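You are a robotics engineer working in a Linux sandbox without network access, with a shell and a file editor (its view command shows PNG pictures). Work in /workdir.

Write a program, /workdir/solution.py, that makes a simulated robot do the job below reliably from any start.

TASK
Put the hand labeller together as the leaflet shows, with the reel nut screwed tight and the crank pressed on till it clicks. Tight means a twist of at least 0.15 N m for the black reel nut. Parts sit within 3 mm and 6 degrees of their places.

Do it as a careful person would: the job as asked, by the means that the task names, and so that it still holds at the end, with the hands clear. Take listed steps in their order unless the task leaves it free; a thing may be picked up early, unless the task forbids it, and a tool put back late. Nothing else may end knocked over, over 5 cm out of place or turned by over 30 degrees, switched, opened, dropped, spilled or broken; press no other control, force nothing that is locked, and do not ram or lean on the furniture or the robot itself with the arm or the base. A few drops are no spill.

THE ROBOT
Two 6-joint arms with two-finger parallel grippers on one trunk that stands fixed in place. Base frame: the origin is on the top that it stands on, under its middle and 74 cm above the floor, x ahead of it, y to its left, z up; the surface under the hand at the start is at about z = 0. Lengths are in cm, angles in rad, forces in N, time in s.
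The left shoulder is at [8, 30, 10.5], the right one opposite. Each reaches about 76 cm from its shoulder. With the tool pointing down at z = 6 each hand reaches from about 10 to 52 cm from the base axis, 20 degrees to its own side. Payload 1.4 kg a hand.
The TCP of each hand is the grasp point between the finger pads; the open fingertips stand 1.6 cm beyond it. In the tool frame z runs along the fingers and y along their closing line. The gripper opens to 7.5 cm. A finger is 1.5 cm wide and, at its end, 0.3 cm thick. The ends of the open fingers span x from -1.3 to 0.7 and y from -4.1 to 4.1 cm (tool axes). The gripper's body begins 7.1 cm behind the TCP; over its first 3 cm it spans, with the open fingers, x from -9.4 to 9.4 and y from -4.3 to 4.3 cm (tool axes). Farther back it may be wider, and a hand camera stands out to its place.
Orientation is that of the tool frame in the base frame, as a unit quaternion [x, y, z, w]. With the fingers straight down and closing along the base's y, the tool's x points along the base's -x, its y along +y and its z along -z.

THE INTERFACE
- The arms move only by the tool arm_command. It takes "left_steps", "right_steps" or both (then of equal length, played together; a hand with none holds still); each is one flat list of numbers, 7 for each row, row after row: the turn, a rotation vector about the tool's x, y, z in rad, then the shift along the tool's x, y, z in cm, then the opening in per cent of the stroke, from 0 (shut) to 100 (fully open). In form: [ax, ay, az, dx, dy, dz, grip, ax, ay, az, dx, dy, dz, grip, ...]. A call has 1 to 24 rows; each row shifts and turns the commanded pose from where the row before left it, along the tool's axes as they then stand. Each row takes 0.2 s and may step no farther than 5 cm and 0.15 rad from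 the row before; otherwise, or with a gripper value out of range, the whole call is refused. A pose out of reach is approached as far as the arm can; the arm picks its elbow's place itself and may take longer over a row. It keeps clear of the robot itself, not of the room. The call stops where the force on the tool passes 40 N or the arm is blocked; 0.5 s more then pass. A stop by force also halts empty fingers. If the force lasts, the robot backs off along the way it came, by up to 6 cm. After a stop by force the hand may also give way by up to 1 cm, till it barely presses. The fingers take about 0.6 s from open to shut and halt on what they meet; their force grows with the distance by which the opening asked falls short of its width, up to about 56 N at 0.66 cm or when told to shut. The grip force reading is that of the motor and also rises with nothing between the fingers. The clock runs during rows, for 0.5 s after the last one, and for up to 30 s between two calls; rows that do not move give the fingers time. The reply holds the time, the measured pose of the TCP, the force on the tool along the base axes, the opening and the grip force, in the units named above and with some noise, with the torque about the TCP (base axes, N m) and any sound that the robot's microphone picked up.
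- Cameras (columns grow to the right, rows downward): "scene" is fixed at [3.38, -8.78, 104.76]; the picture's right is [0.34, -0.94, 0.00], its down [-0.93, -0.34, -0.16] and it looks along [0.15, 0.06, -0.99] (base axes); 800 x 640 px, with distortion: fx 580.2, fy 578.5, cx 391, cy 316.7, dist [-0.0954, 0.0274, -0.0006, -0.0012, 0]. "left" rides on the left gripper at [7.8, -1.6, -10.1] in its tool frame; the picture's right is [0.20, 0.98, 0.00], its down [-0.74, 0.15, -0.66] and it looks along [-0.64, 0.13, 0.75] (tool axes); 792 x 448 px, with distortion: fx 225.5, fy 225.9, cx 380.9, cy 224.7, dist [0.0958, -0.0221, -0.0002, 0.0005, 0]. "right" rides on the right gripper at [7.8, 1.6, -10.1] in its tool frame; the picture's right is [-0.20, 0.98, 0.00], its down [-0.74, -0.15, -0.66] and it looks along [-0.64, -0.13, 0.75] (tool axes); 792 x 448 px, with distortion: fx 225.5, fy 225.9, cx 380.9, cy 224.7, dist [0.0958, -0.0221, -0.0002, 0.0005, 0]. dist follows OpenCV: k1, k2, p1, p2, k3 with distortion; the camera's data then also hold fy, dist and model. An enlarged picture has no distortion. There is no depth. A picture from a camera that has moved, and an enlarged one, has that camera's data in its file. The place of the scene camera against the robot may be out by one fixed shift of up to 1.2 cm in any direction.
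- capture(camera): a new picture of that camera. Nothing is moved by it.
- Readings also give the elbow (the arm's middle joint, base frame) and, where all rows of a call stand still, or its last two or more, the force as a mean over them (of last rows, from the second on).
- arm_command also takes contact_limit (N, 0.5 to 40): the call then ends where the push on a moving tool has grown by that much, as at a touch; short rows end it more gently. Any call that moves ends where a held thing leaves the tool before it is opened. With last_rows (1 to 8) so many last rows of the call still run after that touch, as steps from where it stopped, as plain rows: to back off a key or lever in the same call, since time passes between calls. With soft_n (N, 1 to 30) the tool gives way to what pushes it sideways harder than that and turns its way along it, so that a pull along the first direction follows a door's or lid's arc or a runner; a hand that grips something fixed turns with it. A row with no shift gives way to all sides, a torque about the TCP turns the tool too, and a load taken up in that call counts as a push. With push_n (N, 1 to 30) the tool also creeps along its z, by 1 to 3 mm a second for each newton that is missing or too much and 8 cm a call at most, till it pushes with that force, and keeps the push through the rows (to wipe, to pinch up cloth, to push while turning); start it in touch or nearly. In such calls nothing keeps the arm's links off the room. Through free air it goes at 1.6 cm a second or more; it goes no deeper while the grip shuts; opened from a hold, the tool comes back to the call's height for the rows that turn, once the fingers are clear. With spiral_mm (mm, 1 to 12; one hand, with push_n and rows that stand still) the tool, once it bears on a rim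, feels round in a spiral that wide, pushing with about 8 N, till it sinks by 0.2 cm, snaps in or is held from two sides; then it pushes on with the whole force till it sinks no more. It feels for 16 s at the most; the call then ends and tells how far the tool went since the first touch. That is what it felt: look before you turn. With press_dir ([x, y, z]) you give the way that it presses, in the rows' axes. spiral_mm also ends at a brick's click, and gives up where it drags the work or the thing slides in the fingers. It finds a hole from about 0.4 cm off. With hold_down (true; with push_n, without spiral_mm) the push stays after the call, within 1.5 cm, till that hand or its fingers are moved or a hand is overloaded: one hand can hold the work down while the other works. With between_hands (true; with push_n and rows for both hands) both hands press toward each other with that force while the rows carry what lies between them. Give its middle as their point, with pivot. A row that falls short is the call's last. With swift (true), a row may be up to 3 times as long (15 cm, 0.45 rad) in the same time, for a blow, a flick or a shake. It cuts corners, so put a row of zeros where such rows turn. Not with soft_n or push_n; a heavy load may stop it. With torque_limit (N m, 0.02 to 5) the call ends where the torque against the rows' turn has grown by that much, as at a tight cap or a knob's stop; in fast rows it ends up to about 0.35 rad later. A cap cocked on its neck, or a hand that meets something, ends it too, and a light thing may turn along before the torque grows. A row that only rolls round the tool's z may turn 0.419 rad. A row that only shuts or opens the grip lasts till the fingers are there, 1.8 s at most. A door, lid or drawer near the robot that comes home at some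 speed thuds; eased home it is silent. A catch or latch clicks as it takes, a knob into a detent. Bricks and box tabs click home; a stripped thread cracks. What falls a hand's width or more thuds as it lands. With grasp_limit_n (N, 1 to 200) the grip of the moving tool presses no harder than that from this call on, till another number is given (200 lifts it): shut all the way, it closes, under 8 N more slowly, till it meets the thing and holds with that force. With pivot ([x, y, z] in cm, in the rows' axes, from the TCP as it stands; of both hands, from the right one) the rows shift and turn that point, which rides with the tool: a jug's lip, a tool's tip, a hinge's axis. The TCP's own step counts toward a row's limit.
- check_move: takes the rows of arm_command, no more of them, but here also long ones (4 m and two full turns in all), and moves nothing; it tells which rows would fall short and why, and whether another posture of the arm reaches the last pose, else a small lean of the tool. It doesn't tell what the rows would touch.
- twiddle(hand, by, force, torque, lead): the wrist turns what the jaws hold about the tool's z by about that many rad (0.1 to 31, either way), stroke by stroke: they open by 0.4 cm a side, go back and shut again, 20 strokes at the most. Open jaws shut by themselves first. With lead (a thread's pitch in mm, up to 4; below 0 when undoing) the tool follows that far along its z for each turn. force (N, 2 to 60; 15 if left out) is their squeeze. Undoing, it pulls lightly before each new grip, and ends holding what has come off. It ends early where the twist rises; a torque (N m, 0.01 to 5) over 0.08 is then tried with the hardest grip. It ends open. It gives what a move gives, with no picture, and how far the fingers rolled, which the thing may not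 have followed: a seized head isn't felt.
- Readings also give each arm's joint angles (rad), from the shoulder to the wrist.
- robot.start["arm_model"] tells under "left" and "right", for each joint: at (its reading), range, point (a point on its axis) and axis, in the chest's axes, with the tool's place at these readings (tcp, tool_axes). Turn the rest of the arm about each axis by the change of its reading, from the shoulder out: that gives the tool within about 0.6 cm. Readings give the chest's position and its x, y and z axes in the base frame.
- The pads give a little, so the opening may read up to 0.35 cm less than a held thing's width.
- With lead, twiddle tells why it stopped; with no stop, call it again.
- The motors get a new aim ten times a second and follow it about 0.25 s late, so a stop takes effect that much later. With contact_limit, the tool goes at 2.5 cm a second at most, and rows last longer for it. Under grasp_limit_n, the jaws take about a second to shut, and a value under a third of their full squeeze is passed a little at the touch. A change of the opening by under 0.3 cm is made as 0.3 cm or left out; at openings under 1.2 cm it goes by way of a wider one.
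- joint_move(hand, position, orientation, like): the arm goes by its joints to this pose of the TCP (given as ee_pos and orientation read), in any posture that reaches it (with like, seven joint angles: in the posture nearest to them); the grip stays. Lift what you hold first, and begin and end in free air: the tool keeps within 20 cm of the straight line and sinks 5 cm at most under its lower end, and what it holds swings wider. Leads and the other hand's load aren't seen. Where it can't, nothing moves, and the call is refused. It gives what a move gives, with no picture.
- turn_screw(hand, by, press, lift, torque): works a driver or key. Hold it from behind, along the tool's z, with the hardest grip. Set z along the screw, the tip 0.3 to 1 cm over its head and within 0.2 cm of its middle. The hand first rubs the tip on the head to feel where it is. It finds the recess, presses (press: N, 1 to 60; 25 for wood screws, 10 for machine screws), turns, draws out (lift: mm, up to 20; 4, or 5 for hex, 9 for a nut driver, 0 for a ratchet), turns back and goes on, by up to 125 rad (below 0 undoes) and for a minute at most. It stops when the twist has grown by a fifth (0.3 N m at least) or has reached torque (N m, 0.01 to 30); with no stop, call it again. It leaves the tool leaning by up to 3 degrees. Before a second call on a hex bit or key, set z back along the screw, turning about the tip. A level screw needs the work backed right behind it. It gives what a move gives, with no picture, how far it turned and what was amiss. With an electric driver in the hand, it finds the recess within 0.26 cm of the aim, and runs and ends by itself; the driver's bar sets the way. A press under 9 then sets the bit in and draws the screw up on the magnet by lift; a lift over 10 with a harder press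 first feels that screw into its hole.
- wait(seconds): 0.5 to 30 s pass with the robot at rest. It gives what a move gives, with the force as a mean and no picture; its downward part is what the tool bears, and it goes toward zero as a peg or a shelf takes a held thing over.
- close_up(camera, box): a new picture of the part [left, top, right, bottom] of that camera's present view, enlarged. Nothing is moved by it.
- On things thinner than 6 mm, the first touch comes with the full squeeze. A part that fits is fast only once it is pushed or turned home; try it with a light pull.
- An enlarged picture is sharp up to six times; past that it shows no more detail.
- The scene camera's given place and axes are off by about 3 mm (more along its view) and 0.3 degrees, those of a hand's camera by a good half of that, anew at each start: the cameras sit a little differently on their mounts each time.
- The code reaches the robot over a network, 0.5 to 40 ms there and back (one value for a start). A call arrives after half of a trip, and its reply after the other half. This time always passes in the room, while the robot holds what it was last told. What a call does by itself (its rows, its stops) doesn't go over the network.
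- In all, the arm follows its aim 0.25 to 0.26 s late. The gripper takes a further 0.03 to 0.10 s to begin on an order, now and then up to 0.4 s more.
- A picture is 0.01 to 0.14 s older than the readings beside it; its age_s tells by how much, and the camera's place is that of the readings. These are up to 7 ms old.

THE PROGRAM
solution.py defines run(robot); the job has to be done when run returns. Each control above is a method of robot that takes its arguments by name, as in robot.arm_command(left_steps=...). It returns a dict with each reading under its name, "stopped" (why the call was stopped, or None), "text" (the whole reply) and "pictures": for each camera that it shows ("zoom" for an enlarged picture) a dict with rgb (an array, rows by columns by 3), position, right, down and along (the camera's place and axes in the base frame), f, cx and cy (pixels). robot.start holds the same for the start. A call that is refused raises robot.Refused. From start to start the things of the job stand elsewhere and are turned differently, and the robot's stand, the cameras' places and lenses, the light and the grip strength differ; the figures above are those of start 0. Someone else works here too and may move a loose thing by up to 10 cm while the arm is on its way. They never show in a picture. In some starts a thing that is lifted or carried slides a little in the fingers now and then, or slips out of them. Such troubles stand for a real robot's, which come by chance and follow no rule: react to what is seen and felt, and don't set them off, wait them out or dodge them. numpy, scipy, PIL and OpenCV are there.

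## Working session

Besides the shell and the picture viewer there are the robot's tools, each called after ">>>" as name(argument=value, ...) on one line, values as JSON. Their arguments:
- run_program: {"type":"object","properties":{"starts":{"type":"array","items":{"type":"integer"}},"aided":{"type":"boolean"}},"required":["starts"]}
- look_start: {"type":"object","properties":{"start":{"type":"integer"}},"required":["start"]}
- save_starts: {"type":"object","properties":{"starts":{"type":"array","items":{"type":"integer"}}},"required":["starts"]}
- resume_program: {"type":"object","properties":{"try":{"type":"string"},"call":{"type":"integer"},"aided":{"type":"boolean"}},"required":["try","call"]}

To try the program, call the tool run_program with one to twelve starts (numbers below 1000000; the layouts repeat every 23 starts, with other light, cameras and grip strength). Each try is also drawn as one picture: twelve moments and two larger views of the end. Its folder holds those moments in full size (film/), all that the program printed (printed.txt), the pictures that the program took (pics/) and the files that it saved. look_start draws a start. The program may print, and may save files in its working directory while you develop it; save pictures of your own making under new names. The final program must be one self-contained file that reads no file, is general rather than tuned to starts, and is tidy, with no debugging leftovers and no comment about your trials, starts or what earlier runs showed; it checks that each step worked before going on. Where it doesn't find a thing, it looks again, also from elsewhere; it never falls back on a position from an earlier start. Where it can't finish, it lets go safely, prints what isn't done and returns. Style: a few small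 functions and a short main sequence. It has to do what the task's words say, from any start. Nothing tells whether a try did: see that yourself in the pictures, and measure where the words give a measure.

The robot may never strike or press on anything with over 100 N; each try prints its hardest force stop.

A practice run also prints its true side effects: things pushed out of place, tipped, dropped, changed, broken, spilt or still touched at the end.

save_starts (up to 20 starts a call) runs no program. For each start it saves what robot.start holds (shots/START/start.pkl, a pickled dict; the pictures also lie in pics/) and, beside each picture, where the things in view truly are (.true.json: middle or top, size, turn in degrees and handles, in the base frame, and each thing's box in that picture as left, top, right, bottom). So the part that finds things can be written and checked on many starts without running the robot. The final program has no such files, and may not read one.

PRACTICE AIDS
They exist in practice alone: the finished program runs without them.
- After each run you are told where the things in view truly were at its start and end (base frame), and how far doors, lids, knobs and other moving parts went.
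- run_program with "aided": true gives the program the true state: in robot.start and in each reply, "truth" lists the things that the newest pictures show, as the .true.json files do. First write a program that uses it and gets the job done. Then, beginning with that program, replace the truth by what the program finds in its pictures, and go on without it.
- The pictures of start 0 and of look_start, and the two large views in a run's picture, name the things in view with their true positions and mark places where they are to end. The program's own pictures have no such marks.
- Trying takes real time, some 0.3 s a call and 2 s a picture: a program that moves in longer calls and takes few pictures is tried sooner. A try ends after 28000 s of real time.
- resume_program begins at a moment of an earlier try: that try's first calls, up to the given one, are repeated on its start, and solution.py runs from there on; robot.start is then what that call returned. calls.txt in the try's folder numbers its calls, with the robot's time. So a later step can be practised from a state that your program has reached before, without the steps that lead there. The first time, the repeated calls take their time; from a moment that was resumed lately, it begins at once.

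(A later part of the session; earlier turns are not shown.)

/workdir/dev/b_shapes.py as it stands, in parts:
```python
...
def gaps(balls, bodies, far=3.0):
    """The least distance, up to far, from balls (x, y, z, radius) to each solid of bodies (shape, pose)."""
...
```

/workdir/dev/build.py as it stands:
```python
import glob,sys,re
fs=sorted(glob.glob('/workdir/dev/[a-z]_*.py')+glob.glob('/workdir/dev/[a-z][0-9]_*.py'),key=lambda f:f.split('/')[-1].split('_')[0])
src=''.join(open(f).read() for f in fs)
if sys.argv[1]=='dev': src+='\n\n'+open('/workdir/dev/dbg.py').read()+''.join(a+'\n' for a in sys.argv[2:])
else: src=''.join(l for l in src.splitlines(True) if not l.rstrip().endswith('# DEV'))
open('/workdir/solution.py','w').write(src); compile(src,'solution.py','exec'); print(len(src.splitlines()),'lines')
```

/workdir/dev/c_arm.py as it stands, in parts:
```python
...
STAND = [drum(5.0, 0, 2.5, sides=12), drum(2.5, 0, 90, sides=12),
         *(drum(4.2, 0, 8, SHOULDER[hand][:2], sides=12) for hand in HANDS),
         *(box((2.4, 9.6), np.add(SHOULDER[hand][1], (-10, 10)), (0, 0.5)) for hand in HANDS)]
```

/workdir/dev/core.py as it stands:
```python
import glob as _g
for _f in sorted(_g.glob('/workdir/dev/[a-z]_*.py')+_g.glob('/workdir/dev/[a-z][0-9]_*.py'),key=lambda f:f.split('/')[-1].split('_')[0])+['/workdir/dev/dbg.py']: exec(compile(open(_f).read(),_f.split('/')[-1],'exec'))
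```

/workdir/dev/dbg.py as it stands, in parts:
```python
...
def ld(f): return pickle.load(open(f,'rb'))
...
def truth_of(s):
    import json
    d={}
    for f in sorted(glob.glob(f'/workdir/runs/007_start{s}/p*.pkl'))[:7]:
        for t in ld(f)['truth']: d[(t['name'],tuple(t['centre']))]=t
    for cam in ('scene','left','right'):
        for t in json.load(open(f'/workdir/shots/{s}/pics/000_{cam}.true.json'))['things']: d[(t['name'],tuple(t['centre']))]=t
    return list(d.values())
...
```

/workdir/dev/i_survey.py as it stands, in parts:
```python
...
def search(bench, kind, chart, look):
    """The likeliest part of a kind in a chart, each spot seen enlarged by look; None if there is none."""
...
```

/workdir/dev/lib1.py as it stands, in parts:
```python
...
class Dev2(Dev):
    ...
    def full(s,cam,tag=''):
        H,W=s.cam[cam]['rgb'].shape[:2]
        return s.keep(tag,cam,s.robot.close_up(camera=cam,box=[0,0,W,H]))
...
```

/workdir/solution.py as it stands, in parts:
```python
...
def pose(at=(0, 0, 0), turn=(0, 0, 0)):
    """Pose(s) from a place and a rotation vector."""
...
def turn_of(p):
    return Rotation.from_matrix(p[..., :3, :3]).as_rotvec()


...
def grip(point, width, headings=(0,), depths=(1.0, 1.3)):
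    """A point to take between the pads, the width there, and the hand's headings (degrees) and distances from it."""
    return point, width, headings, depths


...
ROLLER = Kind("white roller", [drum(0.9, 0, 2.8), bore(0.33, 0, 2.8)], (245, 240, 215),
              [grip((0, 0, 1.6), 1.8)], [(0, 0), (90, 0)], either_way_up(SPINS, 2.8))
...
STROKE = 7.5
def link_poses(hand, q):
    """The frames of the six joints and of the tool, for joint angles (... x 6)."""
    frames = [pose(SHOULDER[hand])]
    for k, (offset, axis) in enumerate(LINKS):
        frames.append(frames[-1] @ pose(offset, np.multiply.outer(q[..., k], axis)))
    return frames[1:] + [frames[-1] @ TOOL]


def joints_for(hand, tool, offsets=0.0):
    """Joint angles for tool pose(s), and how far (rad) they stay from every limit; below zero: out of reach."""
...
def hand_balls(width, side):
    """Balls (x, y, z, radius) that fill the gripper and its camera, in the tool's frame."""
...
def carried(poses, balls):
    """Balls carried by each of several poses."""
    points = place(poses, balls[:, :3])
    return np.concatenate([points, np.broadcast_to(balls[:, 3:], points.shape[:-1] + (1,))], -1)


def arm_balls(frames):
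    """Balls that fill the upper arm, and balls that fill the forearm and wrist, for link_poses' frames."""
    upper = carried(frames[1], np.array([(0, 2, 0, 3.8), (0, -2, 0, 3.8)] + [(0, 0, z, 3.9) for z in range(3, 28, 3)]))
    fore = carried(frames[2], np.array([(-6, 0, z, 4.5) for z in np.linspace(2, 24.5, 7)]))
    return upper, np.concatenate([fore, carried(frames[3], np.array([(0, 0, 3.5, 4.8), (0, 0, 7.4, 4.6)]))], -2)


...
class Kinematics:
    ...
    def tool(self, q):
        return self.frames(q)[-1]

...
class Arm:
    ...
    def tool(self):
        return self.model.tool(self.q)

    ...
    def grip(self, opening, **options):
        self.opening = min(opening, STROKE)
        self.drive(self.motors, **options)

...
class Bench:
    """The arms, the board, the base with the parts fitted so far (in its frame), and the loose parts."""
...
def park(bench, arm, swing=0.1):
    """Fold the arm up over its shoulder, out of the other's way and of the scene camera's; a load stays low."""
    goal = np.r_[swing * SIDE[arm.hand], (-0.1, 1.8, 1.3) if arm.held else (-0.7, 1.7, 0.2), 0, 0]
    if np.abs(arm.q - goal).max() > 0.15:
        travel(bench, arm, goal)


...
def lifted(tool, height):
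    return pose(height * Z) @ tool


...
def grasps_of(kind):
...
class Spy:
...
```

```bash
cd /workdir/dev && cat l_finish.py m_main.py dbg.py plan_test.py l.sh show.py
```

```text
# ---------------------------------------------------------------- screwing the nut tight, pressing the crank on

PITCH, TWIST = 0.125, 0.4


def widest_turn(bench, kind, at, angles, starts):
    """Arm, grasp, and first and last angle of the longest run of angles through which a part can be turned about its z."""
    grasps = [grasp for grasp in grasps_of(kind) if grasp.tool[2, 2] < -0.8]
    bodies, runs = bench.bodies(but=bench.fitted[-1]), []
    for arm in bench.arms:
        stances = Stances(arm, at @ spin(Z, angles), grasps, APPROACH, bodies)
        for (index, grasp), start in itertools.product(enumerate(grasps), starts):
            costs = stances.costs[index, start:start + 14]
            count = int(np.cumprod(costs < 4).sum())
            if count:
                cost = 8 * angle_between(grasp.tool[:3, 2], -Z) + grasp.cost / 4 + costs[:count].mean() - count
                runs.append((cost, arm, grasp, angles[start], angles[start + count - 1], stances.q[0, index, start:start + count]))
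    for _, arm, grasp, first, last, q in sorted(runs, key=lambda run: run[0]):
        if first != last and clearances(arm, q, bodies, grasp.width + SPARE_OPENING).min() > 0.08:
            note("turn", kind.name, arm.hand, round(first, 2), round(last, 2), fmt(grasp.tool), grasp.width)  # DEV
            return arm, grasp, first, last
    raise Trouble(f"the {kind.name} can't be turned")


def sweep(arm, angle, axis, sink=0.0, **options):
    """Turn the tool about the upright line through a point, going down by sink."""
    shares = np.linspace(0, 1, 25)[1:]
    tools = pose(axis - np.outer(shares, sink * Z), np.outer(shares, angle * Z)) @ pose(-axis) @ arm.tool
    return arm.follow(arm.model.solve(tools)[0], **options)


def close_in(bench, arm, at, grasp, heights):
    """Come down to a grasp on the part fitted last, looking at it from these heights above that; gives its pose."""
    thing = bench.fitted[-1]
    for height in heights:
        arm.settle(lifted(at @ grasp.tool, height), 0.3)
        found = sight_on_pin(bench, arm, thing, at)
        if found.score < 0.33:
            raise Trouble(f"the {thing.kind.name} isn't where it was")
        at = found.at @ spin(unit(np.cross(found.at[2, :3], Z)), -angle_between(found.at[2, :3], Z))
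    arm.settle(at @ grasp.tool, 0.12)
    return at


def hold_fast(arm, grasp, force):
    arm.grip(0, grasp_limit_n=force)
    if abs(arm.width - grasp.width) > 0.4:
        raise Trouble("the part isn't between the fingers as it should be")


def tighten(bench):
    """Screw the nut down, stroke by stroke, until two strokes running are stopped by its twist."""
    nut = bench.fitted[-1]
    arm, grasp, first, last = widest_turn(bench, NUT, bench.base @ nut.at, -np.arange(38) * 15 * DEG, range(24))
    at, sink, stops = bench.base @ nut.at @ spin(Z, first), PITCH * (first - last) / (2 * np.pi), 0
    hover(bench, arm, at @ grasp.tool, grasp.width)
    for stroke in range(int(60 / (first - last + 0.1))):
        at = close_in(bench, arm, at, grasp, [0] if stroke else [APPROACH, 0])
        hold_fast(arm, grasp, 42)
        nut.at[2, 3], start = at[2, 3] - BASE_FOOT, arm.tool
        stopped = sweep(arm, last - first, at[:3, 3], sink + 0.05, torque_limit=TWIST)
        turned = (0.5 - turn_of(arm.tool @ inv(start))[2]) % (2 * np.pi) - 0.5
        note("stroke", stroke, stopped and stopped[:60], arm.width, round(turned, 2), arm.reply[arm.hand + "_force"], arm.reply[arm.hand + "_wrist_torque"])  # DEV
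        stops = stops + 1 if "torque" in (stopped or "") and (turned < 0.4 or not stops) else 0
        arm.grip(grasp.width + SPARE_OPENING)
        if stops == 2:
            break
        sweep(arm, turned, at[:3, 3])
    rise(arm, APPROACH)
    if stops < 2 or nut.at[2, 3] > NUT_SEAT[2, 3] + 0.25:
        raise Trouble("the black nut doesn't get tight on the cover")
    nut.at = NUT_SEAT


def press_crank(bench):
    """Press on the crank, right over the shaft, with the shut fingertips until it clicks."""
    at = bench.base @ bench.fitted[-1].at
    pokes = [Grasp(pointing(2.3 * Z, heading, lean * DEG) @ pose((-0.5 * np.sign(lean), 0, -1.58)), 0, lean / 4 + RANDOM.uniform())
             for heading in np.arange(24) * 15 * DEG for lean in (0, 5, 10, 15, 20, 30)]
    cost, index, poke = cheapest([Stances(arm, at[None], pokes, APPROACH, bench.bodies()) for arm in bench.arms])
    if cost == np.inf:
        raise Trouble("the crank can't be pressed")
    arm, poke = bench.arms[index], pokes[poke]
    note("poke", arm.hand, round(cost, 1), fmt(poke.tool))  # DEV
    hover(bench, arm, at @ poke.tool, 0)
    close_in(bench, arm, at, poke, [APPROACH, 1])
    arm.grip(0)
    arm.heard = ""
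    home = arm.tool  # DEV
    for force in (10, 22, 30):
        arm.press(force)
        note("press", force, gap(home, arm.tool).round(2), arm.reply[arm.hand + '_force'], words(arm.reply)[1:])  # DEV
        if "snap" in arm.heard:
            break
    rise(arm, APPROACH)
    if "snap" not in arm.heard:
        raise Trouble("the crank doesn't click")
    bench.fitted[-1].at[2, 3] = CRANK_SEAT[2, 3]


def turn_crank(bench):
    """Turn the crank until it points as the leaflet shows."""
    crank = bench.fitted[-1]
    for _ in range(5):
        at, left = bench.base @ crank.at, turn_of(CRANK_SEAT @ inv(crank.at))[2]
        if abs(left) < 3 * DEG:
            return
        arm, grasp, _, reached = widest_turn(bench, CRANK, at, np.linspace(0, left, 2 + int(abs(left) / (15 * DEG))), [0])
        wanted = at @ spin(Z, reached)
        hover(bench, arm, at @ grasp.tool, grasp.width)
        at = close_in(bench, arm, at, grasp, [APPROACH, 0])
        hold_fast(arm, grasp, 15)
        sweep(arm, turn_of(wanted @ inv(at))[2], at[:3, 3])
        crank.at = crank.at @ spin(Z, reached)
        let_go(arm)
        found = sight_on_pin(bench, arm, crank, wanted)
        crank.at = crank.at @ spin(Z, turn_of(found.at @ inv(wanted))[2])
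    raise Trouble("the crank doesn't stay as it is turned")


# ---------------------------------------------------------------- the job

def get_ready(bench):
    """Find the board and the base, and learn the arms' errors."""
    for arm in bench.arms:
        park(bench, arm)
    board = bench.find_board()
    bench.find_base()
    bench.board = board
    calibrate(bench)


def clear_hands(bench):
    """Take each hand up from the work, letting go of what it doesn't carry, and out of the way."""
    for arm in bench.arms:
        arm.grip(0 if arm.held else max(arm.opening, arm.width + SPARE_OPENING * (arm.opening == 0)))
        rise(arm, 12 - arm.tool[2, 3])
    for arm in bench.arms:
        park(bench, arm)


def persist(bench, action, tries):
    """Do a step; after a trouble, clear the hands, see how things stand now and try again."""
    for attempt in range(tries):
        try:
            if attempt and bench.board is not None:
                clear_hands(bench)
                bench.find_base()
                update(bench, bench.chart(bench.look()), bench.look)
            return action(bench)
        except (Trouble, bench.robot.Refused) as trouble:
            print("Trouble:", trouble)
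            note("TROUBLE", trouble)  # DEV
    raise Trouble("it went wrong too often")


def put_away(bench):
    """Put down whatever is still held, and clear the hands."""
    for arm in bench.arms:
        if arm.held and not set_aside(bench, arm):
            lower(arm, lifted(arm.tool, -arm.tool[2, 3]), 8)
            let_go(arm)
    clear_hands(bench)


def leaflet():
    """The steps of the job, each as words and an action."""
    yield "find the labeller", get_ready
    for step in JOB:
        if DO and step.kind.name.split()[-1] not in DO: continue  # DEV
        yield f"fit the {step.kind.name}", functools.partial(put_on, step=step, tried=[])
        if step.kind is NUT:
            yield "screw the nut tight", tighten
    if DO and "crank" not in DO: return  # DEV
    yield "press the crank on", press_crank
    yield "turn the crank as the leaflet shows", turn_crank


def run(robot):
    robot = Spy(robot)  # DEV
    bench, steps = Bench(robot), list(leaflet())
    try:
        while steps:
            persist(bench, steps[0][1], 10)
            checkpoint(bench, steps[0][0])  # DEV
            steps.pop(0)
    except Trouble:
        print("Not done:", "; ".join(words for words, _ in steps))
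    with contextlib.suppress(Trouble):
        persist(bench, put_away, 3)
import pickle,glob,sys,time,os
np.set_printoptions(precision=3,suppress=True,linewidth=200)
def overlay(view,items,gain=1.3,spacing=0.12,scale=1):
    im=np.clip(view.image*gain,0,255).astype(np.uint8).copy()
    if scale!=1: im=cv2.resize(im,None,fx=scale,fy=scale,interpolation=cv2.INTER_CUBIC)
    cols=[(255,0,255),(255,255,0),(0,255,255),(255,0,0)]
    for k,(shape,at) in enumerate(items):
        pts,_,_=contour(view,shape,at,spacing)
        for u in view.project(place(at,pts)):
            u=(u+0.5)*scale-0.5
            cv2.circle(im,(int(round(u[0]*16)),int(round(u[1]*16))),8,cols[k%4],-1,cv2.LINE_AA,4)
    return im
def save(ims,out='/workdir/pics/s.png',cols=2,scale=1.0):
    sys.path.insert(0,'/workdir/dev'); import sheet; sheet.sheet(ims,out,cols,scale)
def ld(f): return pickle.load(open(f,'rb'))
def readpose(r,h): return pose(r[h+'_ee_pos'],Rotation.from_quat(r[h+'_orientation']).as_rotvec())
def fmt(p): return f"{p[:3,3].round(2)} {np.degrees(turn_of(p)).round(1)}"
def truth_of(s):
    import json
    d={}
    for f in sorted(glob.glob(f'/workdir/runs/007_start{s}/p*.pkl'))[:7]:
        for t in ld(f)['truth']: d[(t['name'],tuple(t['centre']))]=t
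    for cam in ('scene','left','right'):
        for t in json.load(open(f'/workdir/shots/{s}/pics/000_{cam}.true.json'))['things']: d[(t['name'],tuple(t['centre']))]=t
    return list(d.values())
class _Log: f=None; n=0; calls=0; t=0; truth={}; keep=True; t0=time.time(); last=None
def note(*a):
    line=f'[{_Log.calls} t{_Log.t:.0f} r{time.time()-_Log.t0:.0f}] '+' '.join(str(x) for x in a)
    if _Log.f: _Log.f.write(line+'\n'); _Log.f.flush()
    else: print(line)
def picture(tag,views,items):
    if not _Log.f: return
    os.makedirs('dbg',exist_ok=True)
    for k,v in enumerate(views):
        cv2.imwrite(f'dbg/{_Log.calls:04d}_{tag}{k}.jpg',overlay(v,items,1.15,0.2)[...,::-1],[1,85])
class Spy:
    def __init__(s,robot):
        s.robot=robot; s.start=robot.start; s.Refused=robot.Refused; _Log.f=open('log.txt','w'); s.raw=open('raw.txt','w'); s.eat(robot.start); _Log.t0=time.time()
    def eat(s,r):
        _Log.t=r.get('t',_Log.t)
        tr=r.get('truth')
        if tr:
            tr=tr['things'] if isinstance(tr,dict) else tr
            _Log.last=tr
            for t in tr: _Log.truth[t['name']]=t
    def __getattr__(s,name):
        def call(**k):
            r=getattr(s.robot,name)(**k); _Log.calls+=1; s.eat(r)
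            o={a:(b if not a.endswith('_steps') else (len(b)//7,np.reshape(b,(-1,7))[:,:6].sum(0).round(2).tolist(),round(b[-1]))) for a,b in k.items()}
            h='left' if 'left_steps' in k or k.get('hand')=='left' else 'right'
            extra=[l for l in r['text'].split('\n') if not l.startswith(('left_','right_','t:','chest'))] if name!='close_up' else ''
            s.raw.write(f"{_Log.calls} {name} {o} "+(f"-> {r.get(h+'_ee_pos')} F{r.get(h+'_force')} T{r.get(h+'_wrist_torque')} w{r.get(h+'_width')} g{r.get(h+'_grasp_force')} {r['stopped']} {extra}" if name!='close_up' else '')+'\n'); s.raw.flush()
            return r
        return call
def true_near(kind,p):
    c=[t for t in (_Log.last or []) if t['name'].split()[-1]==kind.name.split()[-1]]
    if not c: return ''
    t=min(c,key=lambda t:norm(np.array(t['centre'])-p)); return f"err{(p-t['centre']).round(2)} tilt {t['tilt']}"
def checkpoint(bench,tag=''):
    th=lambda t:(t.kind.name,t.at)
    st=dict(camera=bench.camera,board=bench.board,base=bench.base,cov=bench.cov,loose=[th(t) for t in bench.loose],fitted=[th(t) for t in bench.fitted],
        arms=[dict(errors=a.model.errors,held=a.held and th(a.held),**{k:getattr(a,k) for k in ('mount','given_mount','slack','opening','hold','first_hold','motors','width','held_width')}) for a in bench.arms],calls=_Log.calls)
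    os.makedirs('ck',exist_ok=True); pickle.dump(st,open(f'ck/{_Log.calls:04d}_{tag}.pkl'.replace(' ','_'),'wb'))
    if not os.path.exists('ck/start.pk'): pickle.dump(bench.robot.start,open('ck/start.pk','wb'))
def restore(robot,run,call):
    d=glob.glob(f'/workdir/runs/{run}*')[0]; st=ld(glob.glob(f'{d}/ck/{call:04d}_*')[0]); robot.start=ld(d+'/ck/start.pk')
    kinds={s.kind.name:s.kind for s in JOB}; th=lambda t:Thing(kinds[t[0]],t[1])
    bench=Bench(robot); _Log.calls=st['calls']
    for k in ('camera','board','base','cov'): setattr(bench,k,st[k])
    bench.loose=[th(t) for t in st['loose']]; bench.fitted=[th(t) for t in st['fitted']]
    for a,s in zip(bench.arms,st['arms']):
        a.model=Kinematics(a.hand,s.pop('errors')); h=s.pop('held'); a.held=h and th(h)
        for k,v in s.items(): setattr(a,k,v)
    return bench
def run_picture(run,call):
    import json
    from PIL import Image
    d=glob.glob(f'/workdir/runs/{run}*')[0]; ns=[int(l.split()[0]) for l in open(d+'/raw.txt') if ' close_up ' in l[:16]]
    f=sorted(glob.glob(d+'/pics/*_zoom.json'),key=lambda f:int(f.split('/')[-1].split('_')[0]))[ns.index(call)]
    p=json.load(open(f)); p['rgb']=np.array(Image.open(f[:-4]+'png').convert('RGB')); return p
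def run_view(arm,run,call):
    p=run_picture(run,call); arm.motors=joints_for(arm.hand,camera_pose(p)@inv(arm.given_mount))[0]
    v=View(p,arm.tool@arm.mount,[(finger_shape(arm.width),arm.tool,0.12)]); v.tool=arm.tool; return v
def last_bench(run,before=1e9):
    class R: start=None
    d=glob.glob(f'/workdir/runs/{run}*')[0]
    return restore(R(),run,max(n for n in (int(f.split('/')[-1][:4]) for f in glob.glob(d+'/ck/*.pkl')) if n<=before))
def words(r): return [l for l in r['text'].split('\n') if not l.startswith(('left_','right_','t:','chest'))]
DO=[]; OFFSET=np.zeros(3)
DROP=0; _dropped={}
def maybe_drop(arm,way):
    if not DROP or not arm.held or _dropped.get(arm.held.kind.name,0)>=DROP: return
    _dropped[arm.held.kind.name]=_dropped.get(arm.held.kind.name,0)+1
    s=np.random.default_rng().uniform(0.1,0.95); mid=way[1]+s*(way[-2]-way[1]); arm.follow([way[1],mid])
    name=arm.held.kind.name; note('DROP',name,arm.tool[:3,3].round(1)); arm.held=None; arm.opening=min(arm.width+2.5,STROKE)
    arm.follow([mid+0.15*(way[-2]-mid)+1e-3]); raise Trouble(f'dropped the {name}')
exec(open('/workdir/dev/ba.py').read())
KIND={k.name.split()[-1]:k for k in SEARCH_ORDER}
def true_bench(s):
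    class R: start=ld(f'shots/{s}/start.pkl')
    b=Bench(R); T=truth_of(s); tb=[t for t in T if t['name']=='labeller base'][0]; b.base=truthpose(tb)
    t=[t for t in T if 'board' in t['name']][0]; b.board=levelled(truthpose(t),0)
    for t in T:
        k=KIND.get(t['name'].split()[-1])
        if not k or 'tape' in t['name'] or any(x.kind is k and norm(x.middle[:2]-t['centre'][:2])<1 for x in b.loose): continue
        rest=k.rests[0] if t['tilt']<45 and k is not CRANK else k.rests[1] if k is not CRANK else k.rests[2] if t['tilt']<45 else k.rests[s%2]
        if k is PLATE: rest=np.eye(4)
        at=pose((*t['centre'][:2],0),(0,0,t['yaw']*DEG))@rest; at[2,3]+=max(b.ground(p) for p in place(at,k.points)); b.loose.append(Thing(k,at))
    for arm in b.arms: arm.motors=np.array([0.1*SIDE[arm.hand],-.7,1.7,.2,0,0])
    return b
if __name__=='__main__':
  for s in map(int,sys.argv[1:]):
    b=true_bench(s); line=[]
    for step in JOB:
        for n in range(3):
            out=[]; note=lambda *a: out.append(a); t0=time.time()
            try: thing,arm,g,goal=plan(b,[t for t in b.loose if t.kind is step.kind],step,[])
            except (Trouble,ValueError) as e: line.append(f'{step.kind.name} FAIL'); break
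            a=out[0]; line.append(f"{a[1].split()[-1]} {a[2][5:]}{a[3][0]} {a[5]}/{a[-1]}"+(' HALT'+str(goal.poses[0][:2,3].round()) if not goal.step else '')+(f' {time.time()-t0:.0f}s' if time.time()-t0>2 else ''))
            if goal.step: b.loose.remove(thing); b.fitted.append(Thing(step.kind,step.seat)); break
            thing.at=goal.poses[0]
    print(s,' | '.join(line))
#!/bin/bash
# l.sh RUN from to [exclude]
awk -v a=$2 -v b=$3 '{n=substr($1,2)+0} n>=a && n<=b' /workdir/runs/$1/log.txt | grep -v "${4:-travel\|mount}" | sed 's/stopped in row \([0-9]*\).*tool got/STOP\1/; s/  */ /g; s/\[ /[/g; s/ \]/]/g; s/-0\. /0 /g; s/0\. /0 /g; s/ r[0-9]*\]/]/' | cut -c1-${5:-190}
import sys,glob,cv2
sys.path.insert(0,'/workdir/dev'); import sheet
run=glob.glob(f'/workdir/runs/{sys.argv[1]}*')[0]; fs=[]
for p in sys.argv[2:]:
    if p.startswith('x'): continue
    fs+=sorted(glob.glob(f'{run}/dbg/*{p}*'))
sc=[float(a[1:]) for a in sys.argv[2:] if a.startswith('x')] or [.6]
ims=[]
for f in fs:
    im=cv2.imread(f)[...,::-1].copy(); cv2.putText(im,f.split('/')[-1],(5,25),0,.8,(255,255,0),2); ims.append(im)
sheet.sheet(ims,'/workdir/pics/s.png',3 if sc[0]<.7 else 2,sc[0]); print(len(ims))
```

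```bash
cd /workdir && ls runs | tail -30 && cat > /tmp/pos.py <<'E'
exec(open('/workdir/dev/core.py').read())
for s in range(12):
    T=truth_of(s); seen=[]
    for t in T:
        n=t['name'].split()[-1]; c=np.array(t['centre'])
        if any(n==m and norm(c-d)<1 for m,d in seen): continue
        seen.append((n,c))
    print(s,' '.join(f"{n}({c[0]:.0f},{c[1]:.0f})" for n,c in seen if n in 'roller nest hub roll cover nut spool drum crank base plate'.split()))
E
python3 /tmp/pos.py; grep -h -o "stopped in row[^']*\|would meet[^']*\|out of reach[^']*" runs/0*/raw.txt | sed 's/[0-9.-]\+/N/g' | cut -c1-220 | sort | uniq -c | sort -rn | head -20
```

```text
007_start5
007_start6
007_start7
007_start8
007_start9
008_start0
008_start11
009_start11
009_start5
010_start7
011_start7
012_start7
013_start7
014_start7
015_start7
016_start7
017_start7
018_start7
019_start0
019_start1
019_start2
020_start1
021_start1
021_start2
022_start0
022_start2
022_start3
022_start5
023_start3
023_start4
0 base(29,4) hub(29,35) roll(39,23) cover(12,13) roller(14,31) roller(16,-5) plate(42,-2) spool(39,-21) drum(39,-14) nest(9,-12) nut(39,3) crank(29,-30)
1 base(33,-9) hub(42,24) roll(34,10) cover(24,22) roller(21,-11) roller(15,6) plate(46,-14) spool(31,-40) drum(44,-22) nest(18,-22) nut(48,1) crank(32,-33)
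2 base(33,-2) hub(39,26) roll(47,-1) cover(24,20) roller(20,2) roller(12,-16) plate(46,-8) spool(49,-32) drum(48,-16) nest(26,-24) nut(50,12) crank(40,-31)
3 base(33,-2) hub(31,28) roll(46,8) cover(12,15) roller(22,6) roller(15,-12) plate(46,-8) spool(32,-21) drum(48,-24) nest(9,-14) nut(32,18) crank(31,-32)
4 base(33,-10) hub(50,20) roll(34,9) cover(24,21) roller(14,-7) roller(30,-38) plate(46,-16) spool(44,-40) drum(48,-25) nest(21,-34) nut(49,-7) crank(31,-27)
5 base(33,8) hub(45,38) roll(34,26) cover(22,30) roller(28,42) roller(8,-11) plate(46,2) spool(37,-24) drum(46,-9) nest(27,-21) nut(47,16) crank(51,-20)
6 base(33,8) hub(33,40) roll(34,26) cover(11,15) roller(16,-2) roller(12,2) plate(46,2) spool(48,-26) drum(38,-12) nest(28,-24) nut(42,29) crank(31,-11)
7 base(28,8) hub(44,38) roll(30,26) cover(21,39) roller(11,-0) roller(8,-9) plate(41,2) spool(27,-13) drum(39,-4) nest(18,-15) nut(43,10) crank(34,-18)
8 base(33,-12) hub(42,19) roll(48,-0) cover(19,18) roller(23,-21) roller(15,-16) plate(46,-18) spool(47,-45) drum(46,-12) nest(21,-37) nut(40,7) crank(33,-44)
9 base(28,13) hub(41,40) roll(42,14) cover(5,16) roller(8,6) roller(14,6) plate(41,7) spool(32,-19) drum(37,-4) nest(16,-18) nut(36,30) crank(30,-12)
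10 base(33,-10) hub(39,21) roll(40,10) cover(23,13) roller(22,-11) roller(13,-17) plate(46,-16) spool(38,-37) drum(45,-10) nest(30,-40) nut(44,-22) crank(42,-44)
11 base(35,3) hub(48,29) roll(34,16) cover(30,28) roller(15,-5) roller(21,-26) plate(46,-8) spool(41,-36) drum(47,-21) nest(22,-14) nut(50,-10) crank(33,-34)
    230 stopped in row N (right hand): the force on the tool changed by as much as was asked; the commanded pose now lies on the row
    118 stopped in row N (left hand): the force on the tool changed by as much as was asked; the commanded pose now lies on the row
     32 out of reach, approached as far as the arm can: row N (row N: the arm would meet the other arm; short by N cm and N rad)
     17 stopped in row N (left hand): the torque grew by the amount asked; the commanded pose is now the measured one ["left joints allow a turn about the tool
     17 stopped in row N (left hand): the torque grew by the amount asked; the commanded pose is now the measured one
      7 out of reach, approached as far as the arm can: row N (row N: the arm would meet the robot
      2 stopped in row N (right hand): the held thing left the tool; the commanded pose is now the measured one ["right joints allow a turn about the tool
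      2 stopped in row N (right hand): the held thing left the tool; the commanded pose is now the measured one
      1 stopped in row N (right hand): it sank and bears again, or is held from two sides; the commanded pose is now the measured one ["right joints allow a turn about the tool
      1 stopped in row N (right hand): it sank and bears again, or is held from two sides; the commanded pose is now the measured one
      1 stopped in row N (left hand): the force on the tool passed its limit at N N (the readings are from after the stop); the commanded pose is now the measured one ["left joints allow a turn about the tool
      1 stopped in row N (left hand): the force on the tool passed its limit at N N (the readings are from after the stop); the commanded pose is now the measured one
```

View /workdir/start0/pics/000_scene.png

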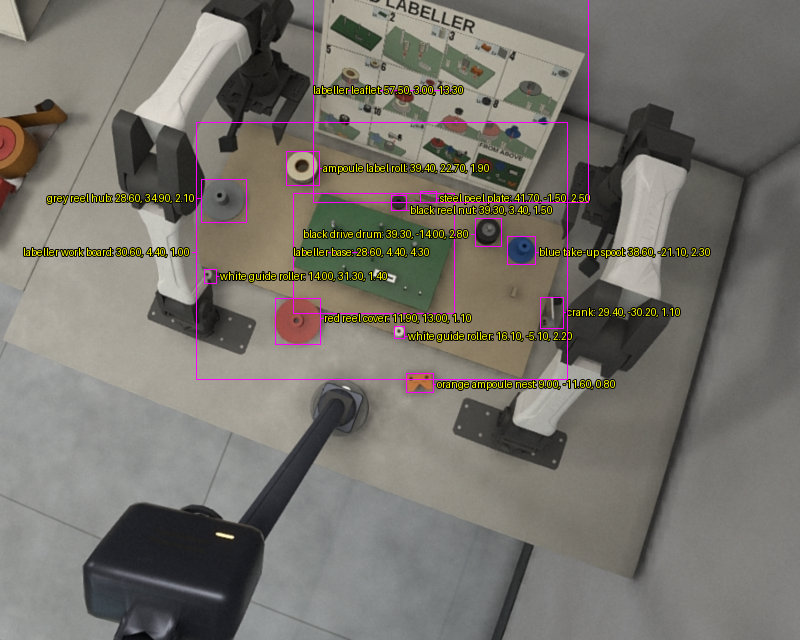

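```bash
cd /workdir && cat > /tmp/probe.py <<'E'
def rows_to(arm,way):
    way=np.vstack([arm.motors,way]); tools=link_poses(arm.hand,way)[-1]
    steps=inv(tools[:-1])@tools[1:]
    return np.column_stack([turn_of(steps),steps[:,:3,3],np.full(len(steps),100*arm.opening/STROKE)]).round(5).ravel().tolist()
def run(robot):
    robot=Spy(robot); bench=Bench(robot)
    for a in bench.arms: park(bench,a)
    arm=bench.arms[0]; out=[]; rng=np.random.default_rng(0); G=grasps_of(ROLLER)
    arm.grip(3.3)
    while len(out)<420:
        if len(out)<120: p=np.array([14,31.3,0.])
        else:
            a=rng.uniform(-1.9,1.9); r=rng.uniform(5,15); p=np.array([6+r*np.cos(a),30+r*np.sin(a),0])
        g=G[rng.integers(len(G))]; tool=pose(p,rng.uniform(0,6.3)*Z)@g.tool
        if tool[2,2]>-0.45: continue
        if rng.uniform()<.4: tool=lifted(tool,5)
        q,m=joints_for('left',tool)
        if m<0.02: continue
        upper,fore,hand=[*arm_balls(link_poses('left',q)),carried(link_poses('left',q)[-1],hand_balls(3.3,1))]
        own=(norm(hand[:,None,:3]-upper[None,:,:3],axis=-1)-hand[:,None,3]-upper[None,:,3]).min()
        if not -2.5<own<3.5: continue
        safe=q.copy(); safe[1]-=0.1; safe[2]=min(safe[2],1.9); safe[3]=min(safe[3],1.2)
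        way=np.vstack([np.linspace(arm.motors,safe,9)[1:],np.linspace(safe,q,11)[1:]])
        try: r=robot.check_move(left_steps=rows_to(arm,way)); txt=r['text']
        except robot.Refused as e: txt='REFUSED '+str(e)
        out.append((q,own,txt,way))
        if len(out)<4: print(q.round(2),round(own,2),txt[:600])
    pickle.dump(out,open('probe.pkl','wb'))
E
python3 dev/build.py dev "exec(open('/workdir/tmp_probe.py').read()) if 0 else None" >/dev/null && cat /tmp/probe.py >> solution.py
```

```text
(no output)
```

>>> run_program(starts=[0])

```text
start 0: the program ran to its end; ended at 16 s after 423 calls; force stops 0; side effects: none; picture: runs/024_start0/film.png
truly, at the start (base frame, cm): labeller base middle [28.6, 4.4, 4.3], turned -89.0 degrees; grey reel hub middle [28.6, 34.9, 2.1], turned 35.0 degrees; ampoule label roll middle [39.4, 22.7, 1.9], turned -20.0 degrees; red reel cover middle [11.9, 13.0, 1.1], turned 162.0 degrees; white guide roller middle [14.0, 31.3, 1.4], turned 13.0 degrees; white guide roller middle [16.1, -5.1, 2.2], turned 174.0 degrees; steel peel plate middle [41.7, -1.5, 2.5], turned -89.0 degrees; blue take-up spool middle [38.6, -21.1, 2.3], turned -54.0 degrees; black drive drum middle [39.3, -14.0, 2.8], turned -89.0 degrees; orange ampoule nest middle [9.0, -11.6, 0.8], turned 116.0 degrees; black reel nut middle [39.3, 3.4, 1.5], turned -45.0 degrees; crank middle [29.4, -30.2, 1.1], turned 23.0 degrees; labeller work board middle [30.6, 4.4, 1.0], turned -89.0 degrees; labeller leaflet middle [57.5, 3.0, 13.3], turned -90.0 degrees
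truly, at the end (base frame, cm): labeller base middle [28.6, 4.4, 4.3], turned -89.0 degrees; grey reel hub middle [28.6, 34.9, 2.1], turned 35.0 degrees; ampoule label roll middle [39.4, 22.7, 1.9], turned -20.0 degrees; red reel cover middle [11.9, 13.0, 1.1], turned 162.0 degrees; white guide roller middle [14.0, 31.3, 1.4], turned 13.0 degrees; white guide roller middle [16.1, -5.1, 2.2], turned 174.0 degrees; steel peel plate middle [41.7, -1.5, 2.5], turned -89.0 degrees; blue take-up spool middle [38.6, -21.1, 2.3], turned -54.0 degrees; black drive drum middle [39.3, -14.0, 2.8], turned -89.0 degrees; orange ampoule nest middle [9.0, -11.6, 0.8], turned 116.0 degrees; black reel nut middle [39.3, 3.4, 1.5], turned -45.0 degrees; crank middle [29.4, -30.2, 1.1], turned 23.0 degrees
[-0.23 -0.15  2.5   1.13 -0.1   0.29] -2.22 left hand would fall short: row 16, 17, 18 (row 16: the arm would meet the robot's body; short by 1.0 cm and 0.035 rad; no clear posture reaches the last pose from here; it does with the tool turned by [-0.419, 0.244, 0.175] rad about the base axes)
[-0.22  0.62  2.18  1.37 -0.15  0.09] 0.74 every row is in reach
[ 0.06  0.52  2.19  1.34 -0.04  0.03] 0.71 every row is in reach
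```

```bash
cd /workdir && cat > /tmp/an.py <<'E'
exec(open('/workdir/dev/core.py').read())
import re
out=ld('runs/024_start0/probe.pkl')
from collections import Counter
print(Counter(re.sub(r'[-\d.]+','N',t.split('(')[1].split(';')[0]) if '(' in t else t[:40] for _,_,t,_ in out))
bad=np.array(['18 (' in t for _,_,t,_ in out]); own=np.array([o for _,o,_,_ in out]); Q=np.array([q for q,*_ in out])
for lo in np.arange(-2.5,3.5,.5):
    m=(own>=lo)&(own<lo+.5); print(lo,m.sum(),bad[m].sum(), '| roller',m[:120].sum(),bad[:120][m[:120]].sum())
for k in np.nonzero((bad&(own>0.5))|(~bad&(own<-0.5)))[0][:40]:
    q=Q[k]; fr=link_poses('left',q); upper,fore=arm_balls(fr); hb=hand_balls(3.3,1); hand=carried(fr[-1],hb)
    d=norm(hand[:,None,:3]-upper[None,:,:3],axis=-1)-hand[:,None,3]-upper[None,:,3]; i,j=np.unravel_index(d.argmin(),d.shape)
    print(bad[k],round(own[k],2),q.round(2),hb[i].round(1),j,fr[-1][:3,3].round(1),'stand',gaps(hand,[(STAND,np.eye(4))])[2].round(1),out[k][2][28:100])
E
python3 /tmp/an.py
```

```text
Counter({"row N: the arm would meet the robot's body": 243, 'every row is in reach': 175, "row N: the arm can't take that pose from this posture": 2})
-2.5 48 48 | roller 15 15
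-2.0 40 40 | roller 14 14
-1.5 54 50 | roller 18 17
-1.0 38 28 | roller 16 11
-0.5 54 27 | roller 21 4
0.0 36 13 | roller 9 1
0.5 26 7 | roller 8 1
1.0 29 9 | roller 10 2
1.5 25 6 | roller 6 0
2.0 28 7 | roller 3 0
2.5 22 7 | roller 0 0
3.0 20 2 | roller 0 0
False -0.7 [-0.36 -0.09  2.33  1.4  -0.16  0.28] [  8.3  -1.6 -10.7   2. ] 4 [14.4 31.   7.5] stand 2.0 
False -1.0 [ 0.26 -0.39  2.37  1.34  0.02 -0.11] [  8.3  -1.6 -10.7   2. ] 4 [14.2 31.4  7.9] stand 3.0 
False -0.51 [ 0.35  0.09  2.39  1.18  0.06 -0.1 ] [  8.3  -1.6 -10.7   2. ] 3 [14.4 31.5  2.5] stand 2.8 
True 1.18 [ 1.45  0.46  2.5   1.15  0.39 -0.25] [ 1.1  4.  -6.2  0.5] 1 [13.7 32.1  2.1] stand 0.8 row 16, 17, 18 (row 16: the arm would meet the robot's body; short by 1.
False -0.6 [ 1.05 -0.05  2.41  1.4   0.27 -0.37] [ 0.9  2.7 -2.4  0.3] 1 [14.  31.9  7.4] stand 1.6 
False -0.55 [-0.56  0.14  2.32  1.43 -0.24  0.25] [  8.3  -1.6 -10.7   2. ] 5 [14.4 30.7  7.3] stand 1.9 
True 0.77 [ 1.37  0.32  2.51  1.16  0.36 -0.3 ] [ 1.1  4.  -6.2  0.5] 1 [13.7 32.3  2.4] stand 1.1 row 17, 18 (row 17: the arm would meet the robot's body; short by 2.0 cm
False -0.6 [-0.56  0.27  2.28  1.47 -0.25  0.2 ] [  8.3  -1.6 -10.7   2. ] 5 [14.6 30.5  7.4] stand 2.0 
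True 1.07 [ 1.47  0.46  2.51  1.15  0.4  -0.25] [ 1.1  4.  -6.2  0.5] 1 [13.7 32.1  2.1] stand 0.6 row 16, 17, 18 (row 16: the arm would meet the robot's body; short by 1.
True 0.85 [ 1.14  0.63  2.18  1.36 -0.02  0.01] [  8.3  -1.6 -10.7   2. ] 4 [ 9.  37.7  2.1] stand 2.5 row 18 (row 18: the arm would meet the robot's body; short by 1.1 cm and
False -0.64 [ 0.59  0.32  2.23  1.49 -0.18  0.14] [  8.3  -1.6 -10.7   2. ] 5 [10.4 37.3  7.2] stand 2.0 
True 2.87 [-0.63  0.39  2.56  1.    0.73 -0.57] [ 0.   3.3 -8.4  1.8] 1 [ 3.8 15.6  2.1] stand 3.0 row 18 (row 18: the arm would meet the robot's body; short by 2.4 cm and
True 2.23 [-2.17 -0.11  2.56  1.02 -0.41  0.86] [ 0.  -3.3 -8.4  1.8] 0 [ 8.6 16.6  2.5] stand 3.0 row 7, 8, 9, 10, 11, 12, 13, 14, 15, 16, 17, 18 (row 7: the arm would me
True 2.71 [ 1.99 -0.02  2.38  1.11  0.11 -0.31] [  8.3  -1.6 -10.7   2. ] 3 [ 4.3 41.7  2.5] stand 3.0 row 18 (row 18: the arm would meet the robot's body; short by 0.5 cm and
True 2.94 [-0.94  0.22  2.47  1.1   0.48 -0.55] [ 1.1  4.  -6.2  0.5] 1 [ 2.9 17.8  2.3] stand 3.0 row 17, 18 (row 17: the arm would meet the robot's body; short by 0.8 cm
True 1.76 [ 1.93  0.12  2.46  1.17  0.28 -0.37] [ 1.1  4.  -6.2  0.5] 1 [ 9.3 38.4  2.6] stand 2.5 row 16, 17, 18 (row 16: the arm would meet the robot's body; short by 1.
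True 0.84 [ 2.55 -0.34  2.67  1.16  0.86  2.01] [-4.1 -3.3 -8.4  1.8] 1 [ 3.5 43.7  2.2] stand 2.7 row 18 (row 18: the arm would meet the robot's body; short by 1.8 cm and
True 2.93 [-2.17  0.14  2.19  1.41 -0.3   0.41] [  8.3  -1.6 -10.7   2. ] 5 [ 5.  16.8  7.6] stand 3.0 row 7, 8, 9, 10, 11, 12, 13, 14, 15, 16, 17, 18 (row 7: the arm would me
True 1.65 [-1.94  0.35  2.05  1.52 -0.14  0.14] [  8.3  -1.6 -10.7   2. ] 6 [ 4.3 17.6  7.3] stand 3.0 row 7, 8, 9, 10, 11, 12, 13, 14, 15, 16, 17, 18 (row 7: the arm would me
True 2.58 [-1.77  0.26  2.29  1.2  -0.29  0.4 ] [  8.3  -1.6 -10.7   2. ] 4 [10.1 17.8  2.6] stand 3.0 row 8, 9, 10, 11, 12, 13, 14, 15, 16, 17, 18 (row 8: the arm would meet 
True 0.7 [-1.7  -0.41  2.59  1.06 -0.14  0.97] [ 0.  -3.3 -8.4  1.8] 0 [10.6 19.2  2.6] stand 2.9 row 18 (row 18: the arm would meet the robot's body; short by 2.6 cm and
True 1.46 [ 2.55  0.14  2.45  1.19  0.21 -0.27] [  8.3  -1.6 -10.7   2. ] 3 [ 3.3 37.4  2.6] stand 1.4 row 17, 18 (row 17: the arm would meet the robot's body; short by 0.7 cm
True 1.67 [ 1.75  0.63  2.16  1.38  0.07 -0.04] [  8.3  -1.6 -10.7   2. ] 4 [ 5.9 38.9  2.3] stand 2.9 row 18 (row 18: the arm would meet the robot's body; short by 1.4 cm and
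True 2.73 [-1.25 -0.39  2.52  1.15  0.32  1.98] [-8.2 -3.3 -8.4  1.8] 1 [ 9.2 16.   2.5] stand 3.0 row 18 (row 18: the arm would meet the robot's body; short by 0.4 cm and
False -0.7 [-0.44  0.19  2.27  1.45 -0.19  0.19] [  8.3  -1.6 -10.7   2. ] 5 [14.5 30.4  7.3] stand 1.9 
True 3.45 [-1.67  0.1   2.25  1.14  0.08 -0.22] [  8.3  -1.6 -10.7   2. ] 3 [ 2.3 16.   2.8] stand 3.0 row 8, 9, 10, 11, 12, 13, 14, 15, 16, 17, 18 (row 8: the arm would meet 
False -1.24 [-2.07 -1.05  2.56  1.22 -0.33 -0.64] [ 1.1  4.  -6.2  0.5] 0 [ 3.9 20.2  7.7] stand 2.2 row 7, 8, 9 (row 7: the arm can't take that pose from this posture; shor
True 2.37 [-2.3   0.44  2.5   1.08 -0.64  0.46] [  8.3  -1.6 -10.7   2. ] 3 [10.3 17.5  2.1] stand 3.0 row 7, 8, 9, 10, 11, 12, 13, 14, 15, 16, 17, 18 (row 7: the arm would me
True 1.69 [-0.72  0.15  2.44  1.18  0.21 -0.28] [  8.3  -1.6 -10.7   2. ] 3 [ 7.8 22.1  2.4] stand 1.7 row 17, 18 (row 17: the arm would meet the robot's body; short by 0.7 cm
True 1.13 [-1.56  0.28  2.56  1.08 -0.52  0.46] [ 0.  -3.3 -8.4  1.8] 0 [16.  25.3  2.2] stand 2.3 row 16, 17, 18 (row 16: the arm would meet the robot's body; short by 2.
True 2.61 [-1.17  0.59  2.24  1.32  0.26 -0.16] [  8.3  -1.6 -10.7   2. ] 4 [ 4.4 20.8  2.1] stand 2.7 row 17, 18 (row 17: the arm would meet the robot's body; short by 1.1 cm
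True 1.3 [-1.93 -0.02  2.15  1.36 -0.02  0.05] [  8.3  -1.6 -10.7   2. ] 4 [ 1.9 17.6  7.8] stand 3.0 row 8, 9, 10, 11, 12, 13, 14, 15, 16, 17, 18 (row 8: the arm would meet 
True 0.52 [-1.33  0.13  2.57  1.1  -0.46  0.51] [ 1.1 -4.  -6.2  0.5] 0 [16.2 27.3  2.5] stand 2.1 row 18 (row 18: the arm would meet the robot's body; short by 1.7 cm and
True 1.43 [ 2.39  0.2   2.36  1.41  0.42 -0.36] [ 0.9  3.1 -3.4  0.3] 1 [ 6.7 40.6  7.4] stand 3.0 row 17, 18 (row 17: the arm would meet the robot's body; short by 1.8 cm
True 1.11 [-1.67  0.11  2.12  1.43 -0.05  0.09] [  8.3  -1.6 -10.7   2. ] 5 [ 6.  17.7  7.7] stand 3.0 row 8, 9, 10, 11, 12, 13, 14, 15, 16, 17, 18 (row 8: the arm would meet 
False -1.01 [ 0.39 -0.33  2.34  1.3  -0.05  0.27] [  8.3  -1.6 -10.7   2. ] 4 [14.5 35.6  7.6] stand 3.0 
True 0.91 [ 1.67 -0.54  2.64  1.11  0.66  1.69] [-2.  -3.3 -8.4  1.8] 1 [11.5 42.   2.6] stand 2.6 row 18 (row 18: the arm would meet the robot's body; short by 1.1 cm and
True 2.08 [ 2.05 -0.04  2.39  1.13  0.1  -0.28] [  8.3  -1.6 -10.7   2. ] 3 [ 3.6 41.   2.8] stand 3.0 row 18 (row 18: the arm would meet the robot's body; short by 0.7 cm and
False -0.6 [ 0.18 -0.33  2.5   1.36  0.35 -0.7 ] [-0.1  3.7 -5.3  0.5] 1 [12.8 22.6  7.5] stand 2.2 
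True 2.39 [-1.74  0.49  2.09  1.35 -0.11  0.11] [  8.3  -1.6 -10.7   2. ] 4 [ 6.  17.2  2.5] stand 3.0 row 8, 9, 10, 11, 12, 13, 14, 15, 16, 17, 18 (row 8: the arm would meet 
```

```bash
cd /workdir && cat > /tmp/an.py <<'E'
exec(open('/workdir/dev/core.py').read())
import re
out=ld('runs/024_start0/probe.pkl')
Q=[];L=[]
for q,own,t,way in out:
    m=re.search(r'\(row (\d+): the arm (would meet|can)',t)
    if not m: Q+=[way[-1]]; L+=[0]; continue
    n=int(m[1])
    if m[2]=='can' or n<=9: continue
    Q+=[way[n-2],way[n-1]]; L+=[0,1]
Q=np.array(Q);L=np.array(L,bool); print(len(L),L.sum())
fr=link_poses('left',Q); upper,fore=arm_balls(fr); hb=hand_balls(3.3,1); hand=carried(fr[-1],hb)
d=norm(hand[:,:,None,:3]-upper[:,None,:,:3],axis=-1)-hand[:,:,None,3]-upper[:,None,:,3]
cam=hb[:,0]>4; fing=hb[:,2]>-6; body=~cam&~fing
def foot(R,H,sel,box=False):
    p=hand[:,sel]; 
    r=np.hypot(p[...,0]-6,p[...,1]-30)-R if not box else norm(np.maximum(np.abs(p[...,:2]-(6,30))-R,0),axis=-1)
    h=p[...,2]-H
    return (np.hypot(np.maximum(r,0),np.maximum(h,0))+np.minimum(np.maximum(r,h),0)-p[...,3]).min(1)
F=dict(cam=d[:,cam].min((1,2)),bodyup=d[:,body][:,:,2:].min((1,2)),bodysh=d[:,body][:,:,:2].min((1,2)),fingup=d[:,fing].min((1,2)))
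def plate(sel):
    p=hand[:,sel]; e=np.abs(p[...,:3]-(6,30,0))-(3.6,10,.5)
    return (norm(np.maximum(e,0),axis=-1)-p[...,3]).min(1)
F['plate']=plate(fing|body)
from scipy.optimize import differential_evolution
for box in (0,1):
  def clear(x): return np.min([F['cam']-x[0],F['bodyup']-x[1],F['bodysh']-x[2],F['fingup']-x[3],foot(x[4],x[5],fing|body,box)-x[6],F['plate']-x[7]],0)
  def loss(x):
    c=clear(x); return np.sum(np.minimum(np.maximum(c+.1,0),1.5)[L])*1+np.sum(np.minimum(np.maximum(.1-c,0),1.5)[~L])
  r=differential_evolution(loss,[(-2,2),(-2,3),(-2,3),(-2,3),(2,7),(2,12),(0,4),(-1,4)],seed=0,maxiter=40,popsize=10,polish=False)
  c=clear(r.x); print(box,r.x.round(2),r.fun,(c[L]>0).sum(),(c[~L]<0).sum(),np.sort(c[L])[-12:].round(1),np.sort(c[~L])[:12].round(1))
E
python3 /tmp/an.py
```

```text
633 229
0 [-0.62  0.82 -0.14 -0.81  2.35 11.67  3.09  0.38] 81.81310886918297 68 52 [1.7 1.7 1.8 2.  2.1 2.4 2.9 3.3 3.7 4.1 5.9 9.4] [-1.4 -1.  -0.9 -0.7 -0.7 -0.6 -0.6 -0.5 -0.5 -0.5 -0.4 -0.4]
1 [-0.57  0.85 -0.1  -0.49  3.65  2.35  0.52  0.59] 81.91202156675385 71 55 [1.5 1.6 1.8 1.8 2.1 2.4 2.9 3.3 3.6 4.1 5.8 9.3] [-0.9 -0.8 -0.8 -0.8 -0.7 -0.7 -0.7 -0.7 -0.6 -0.6 -0.6 -0.6]
```

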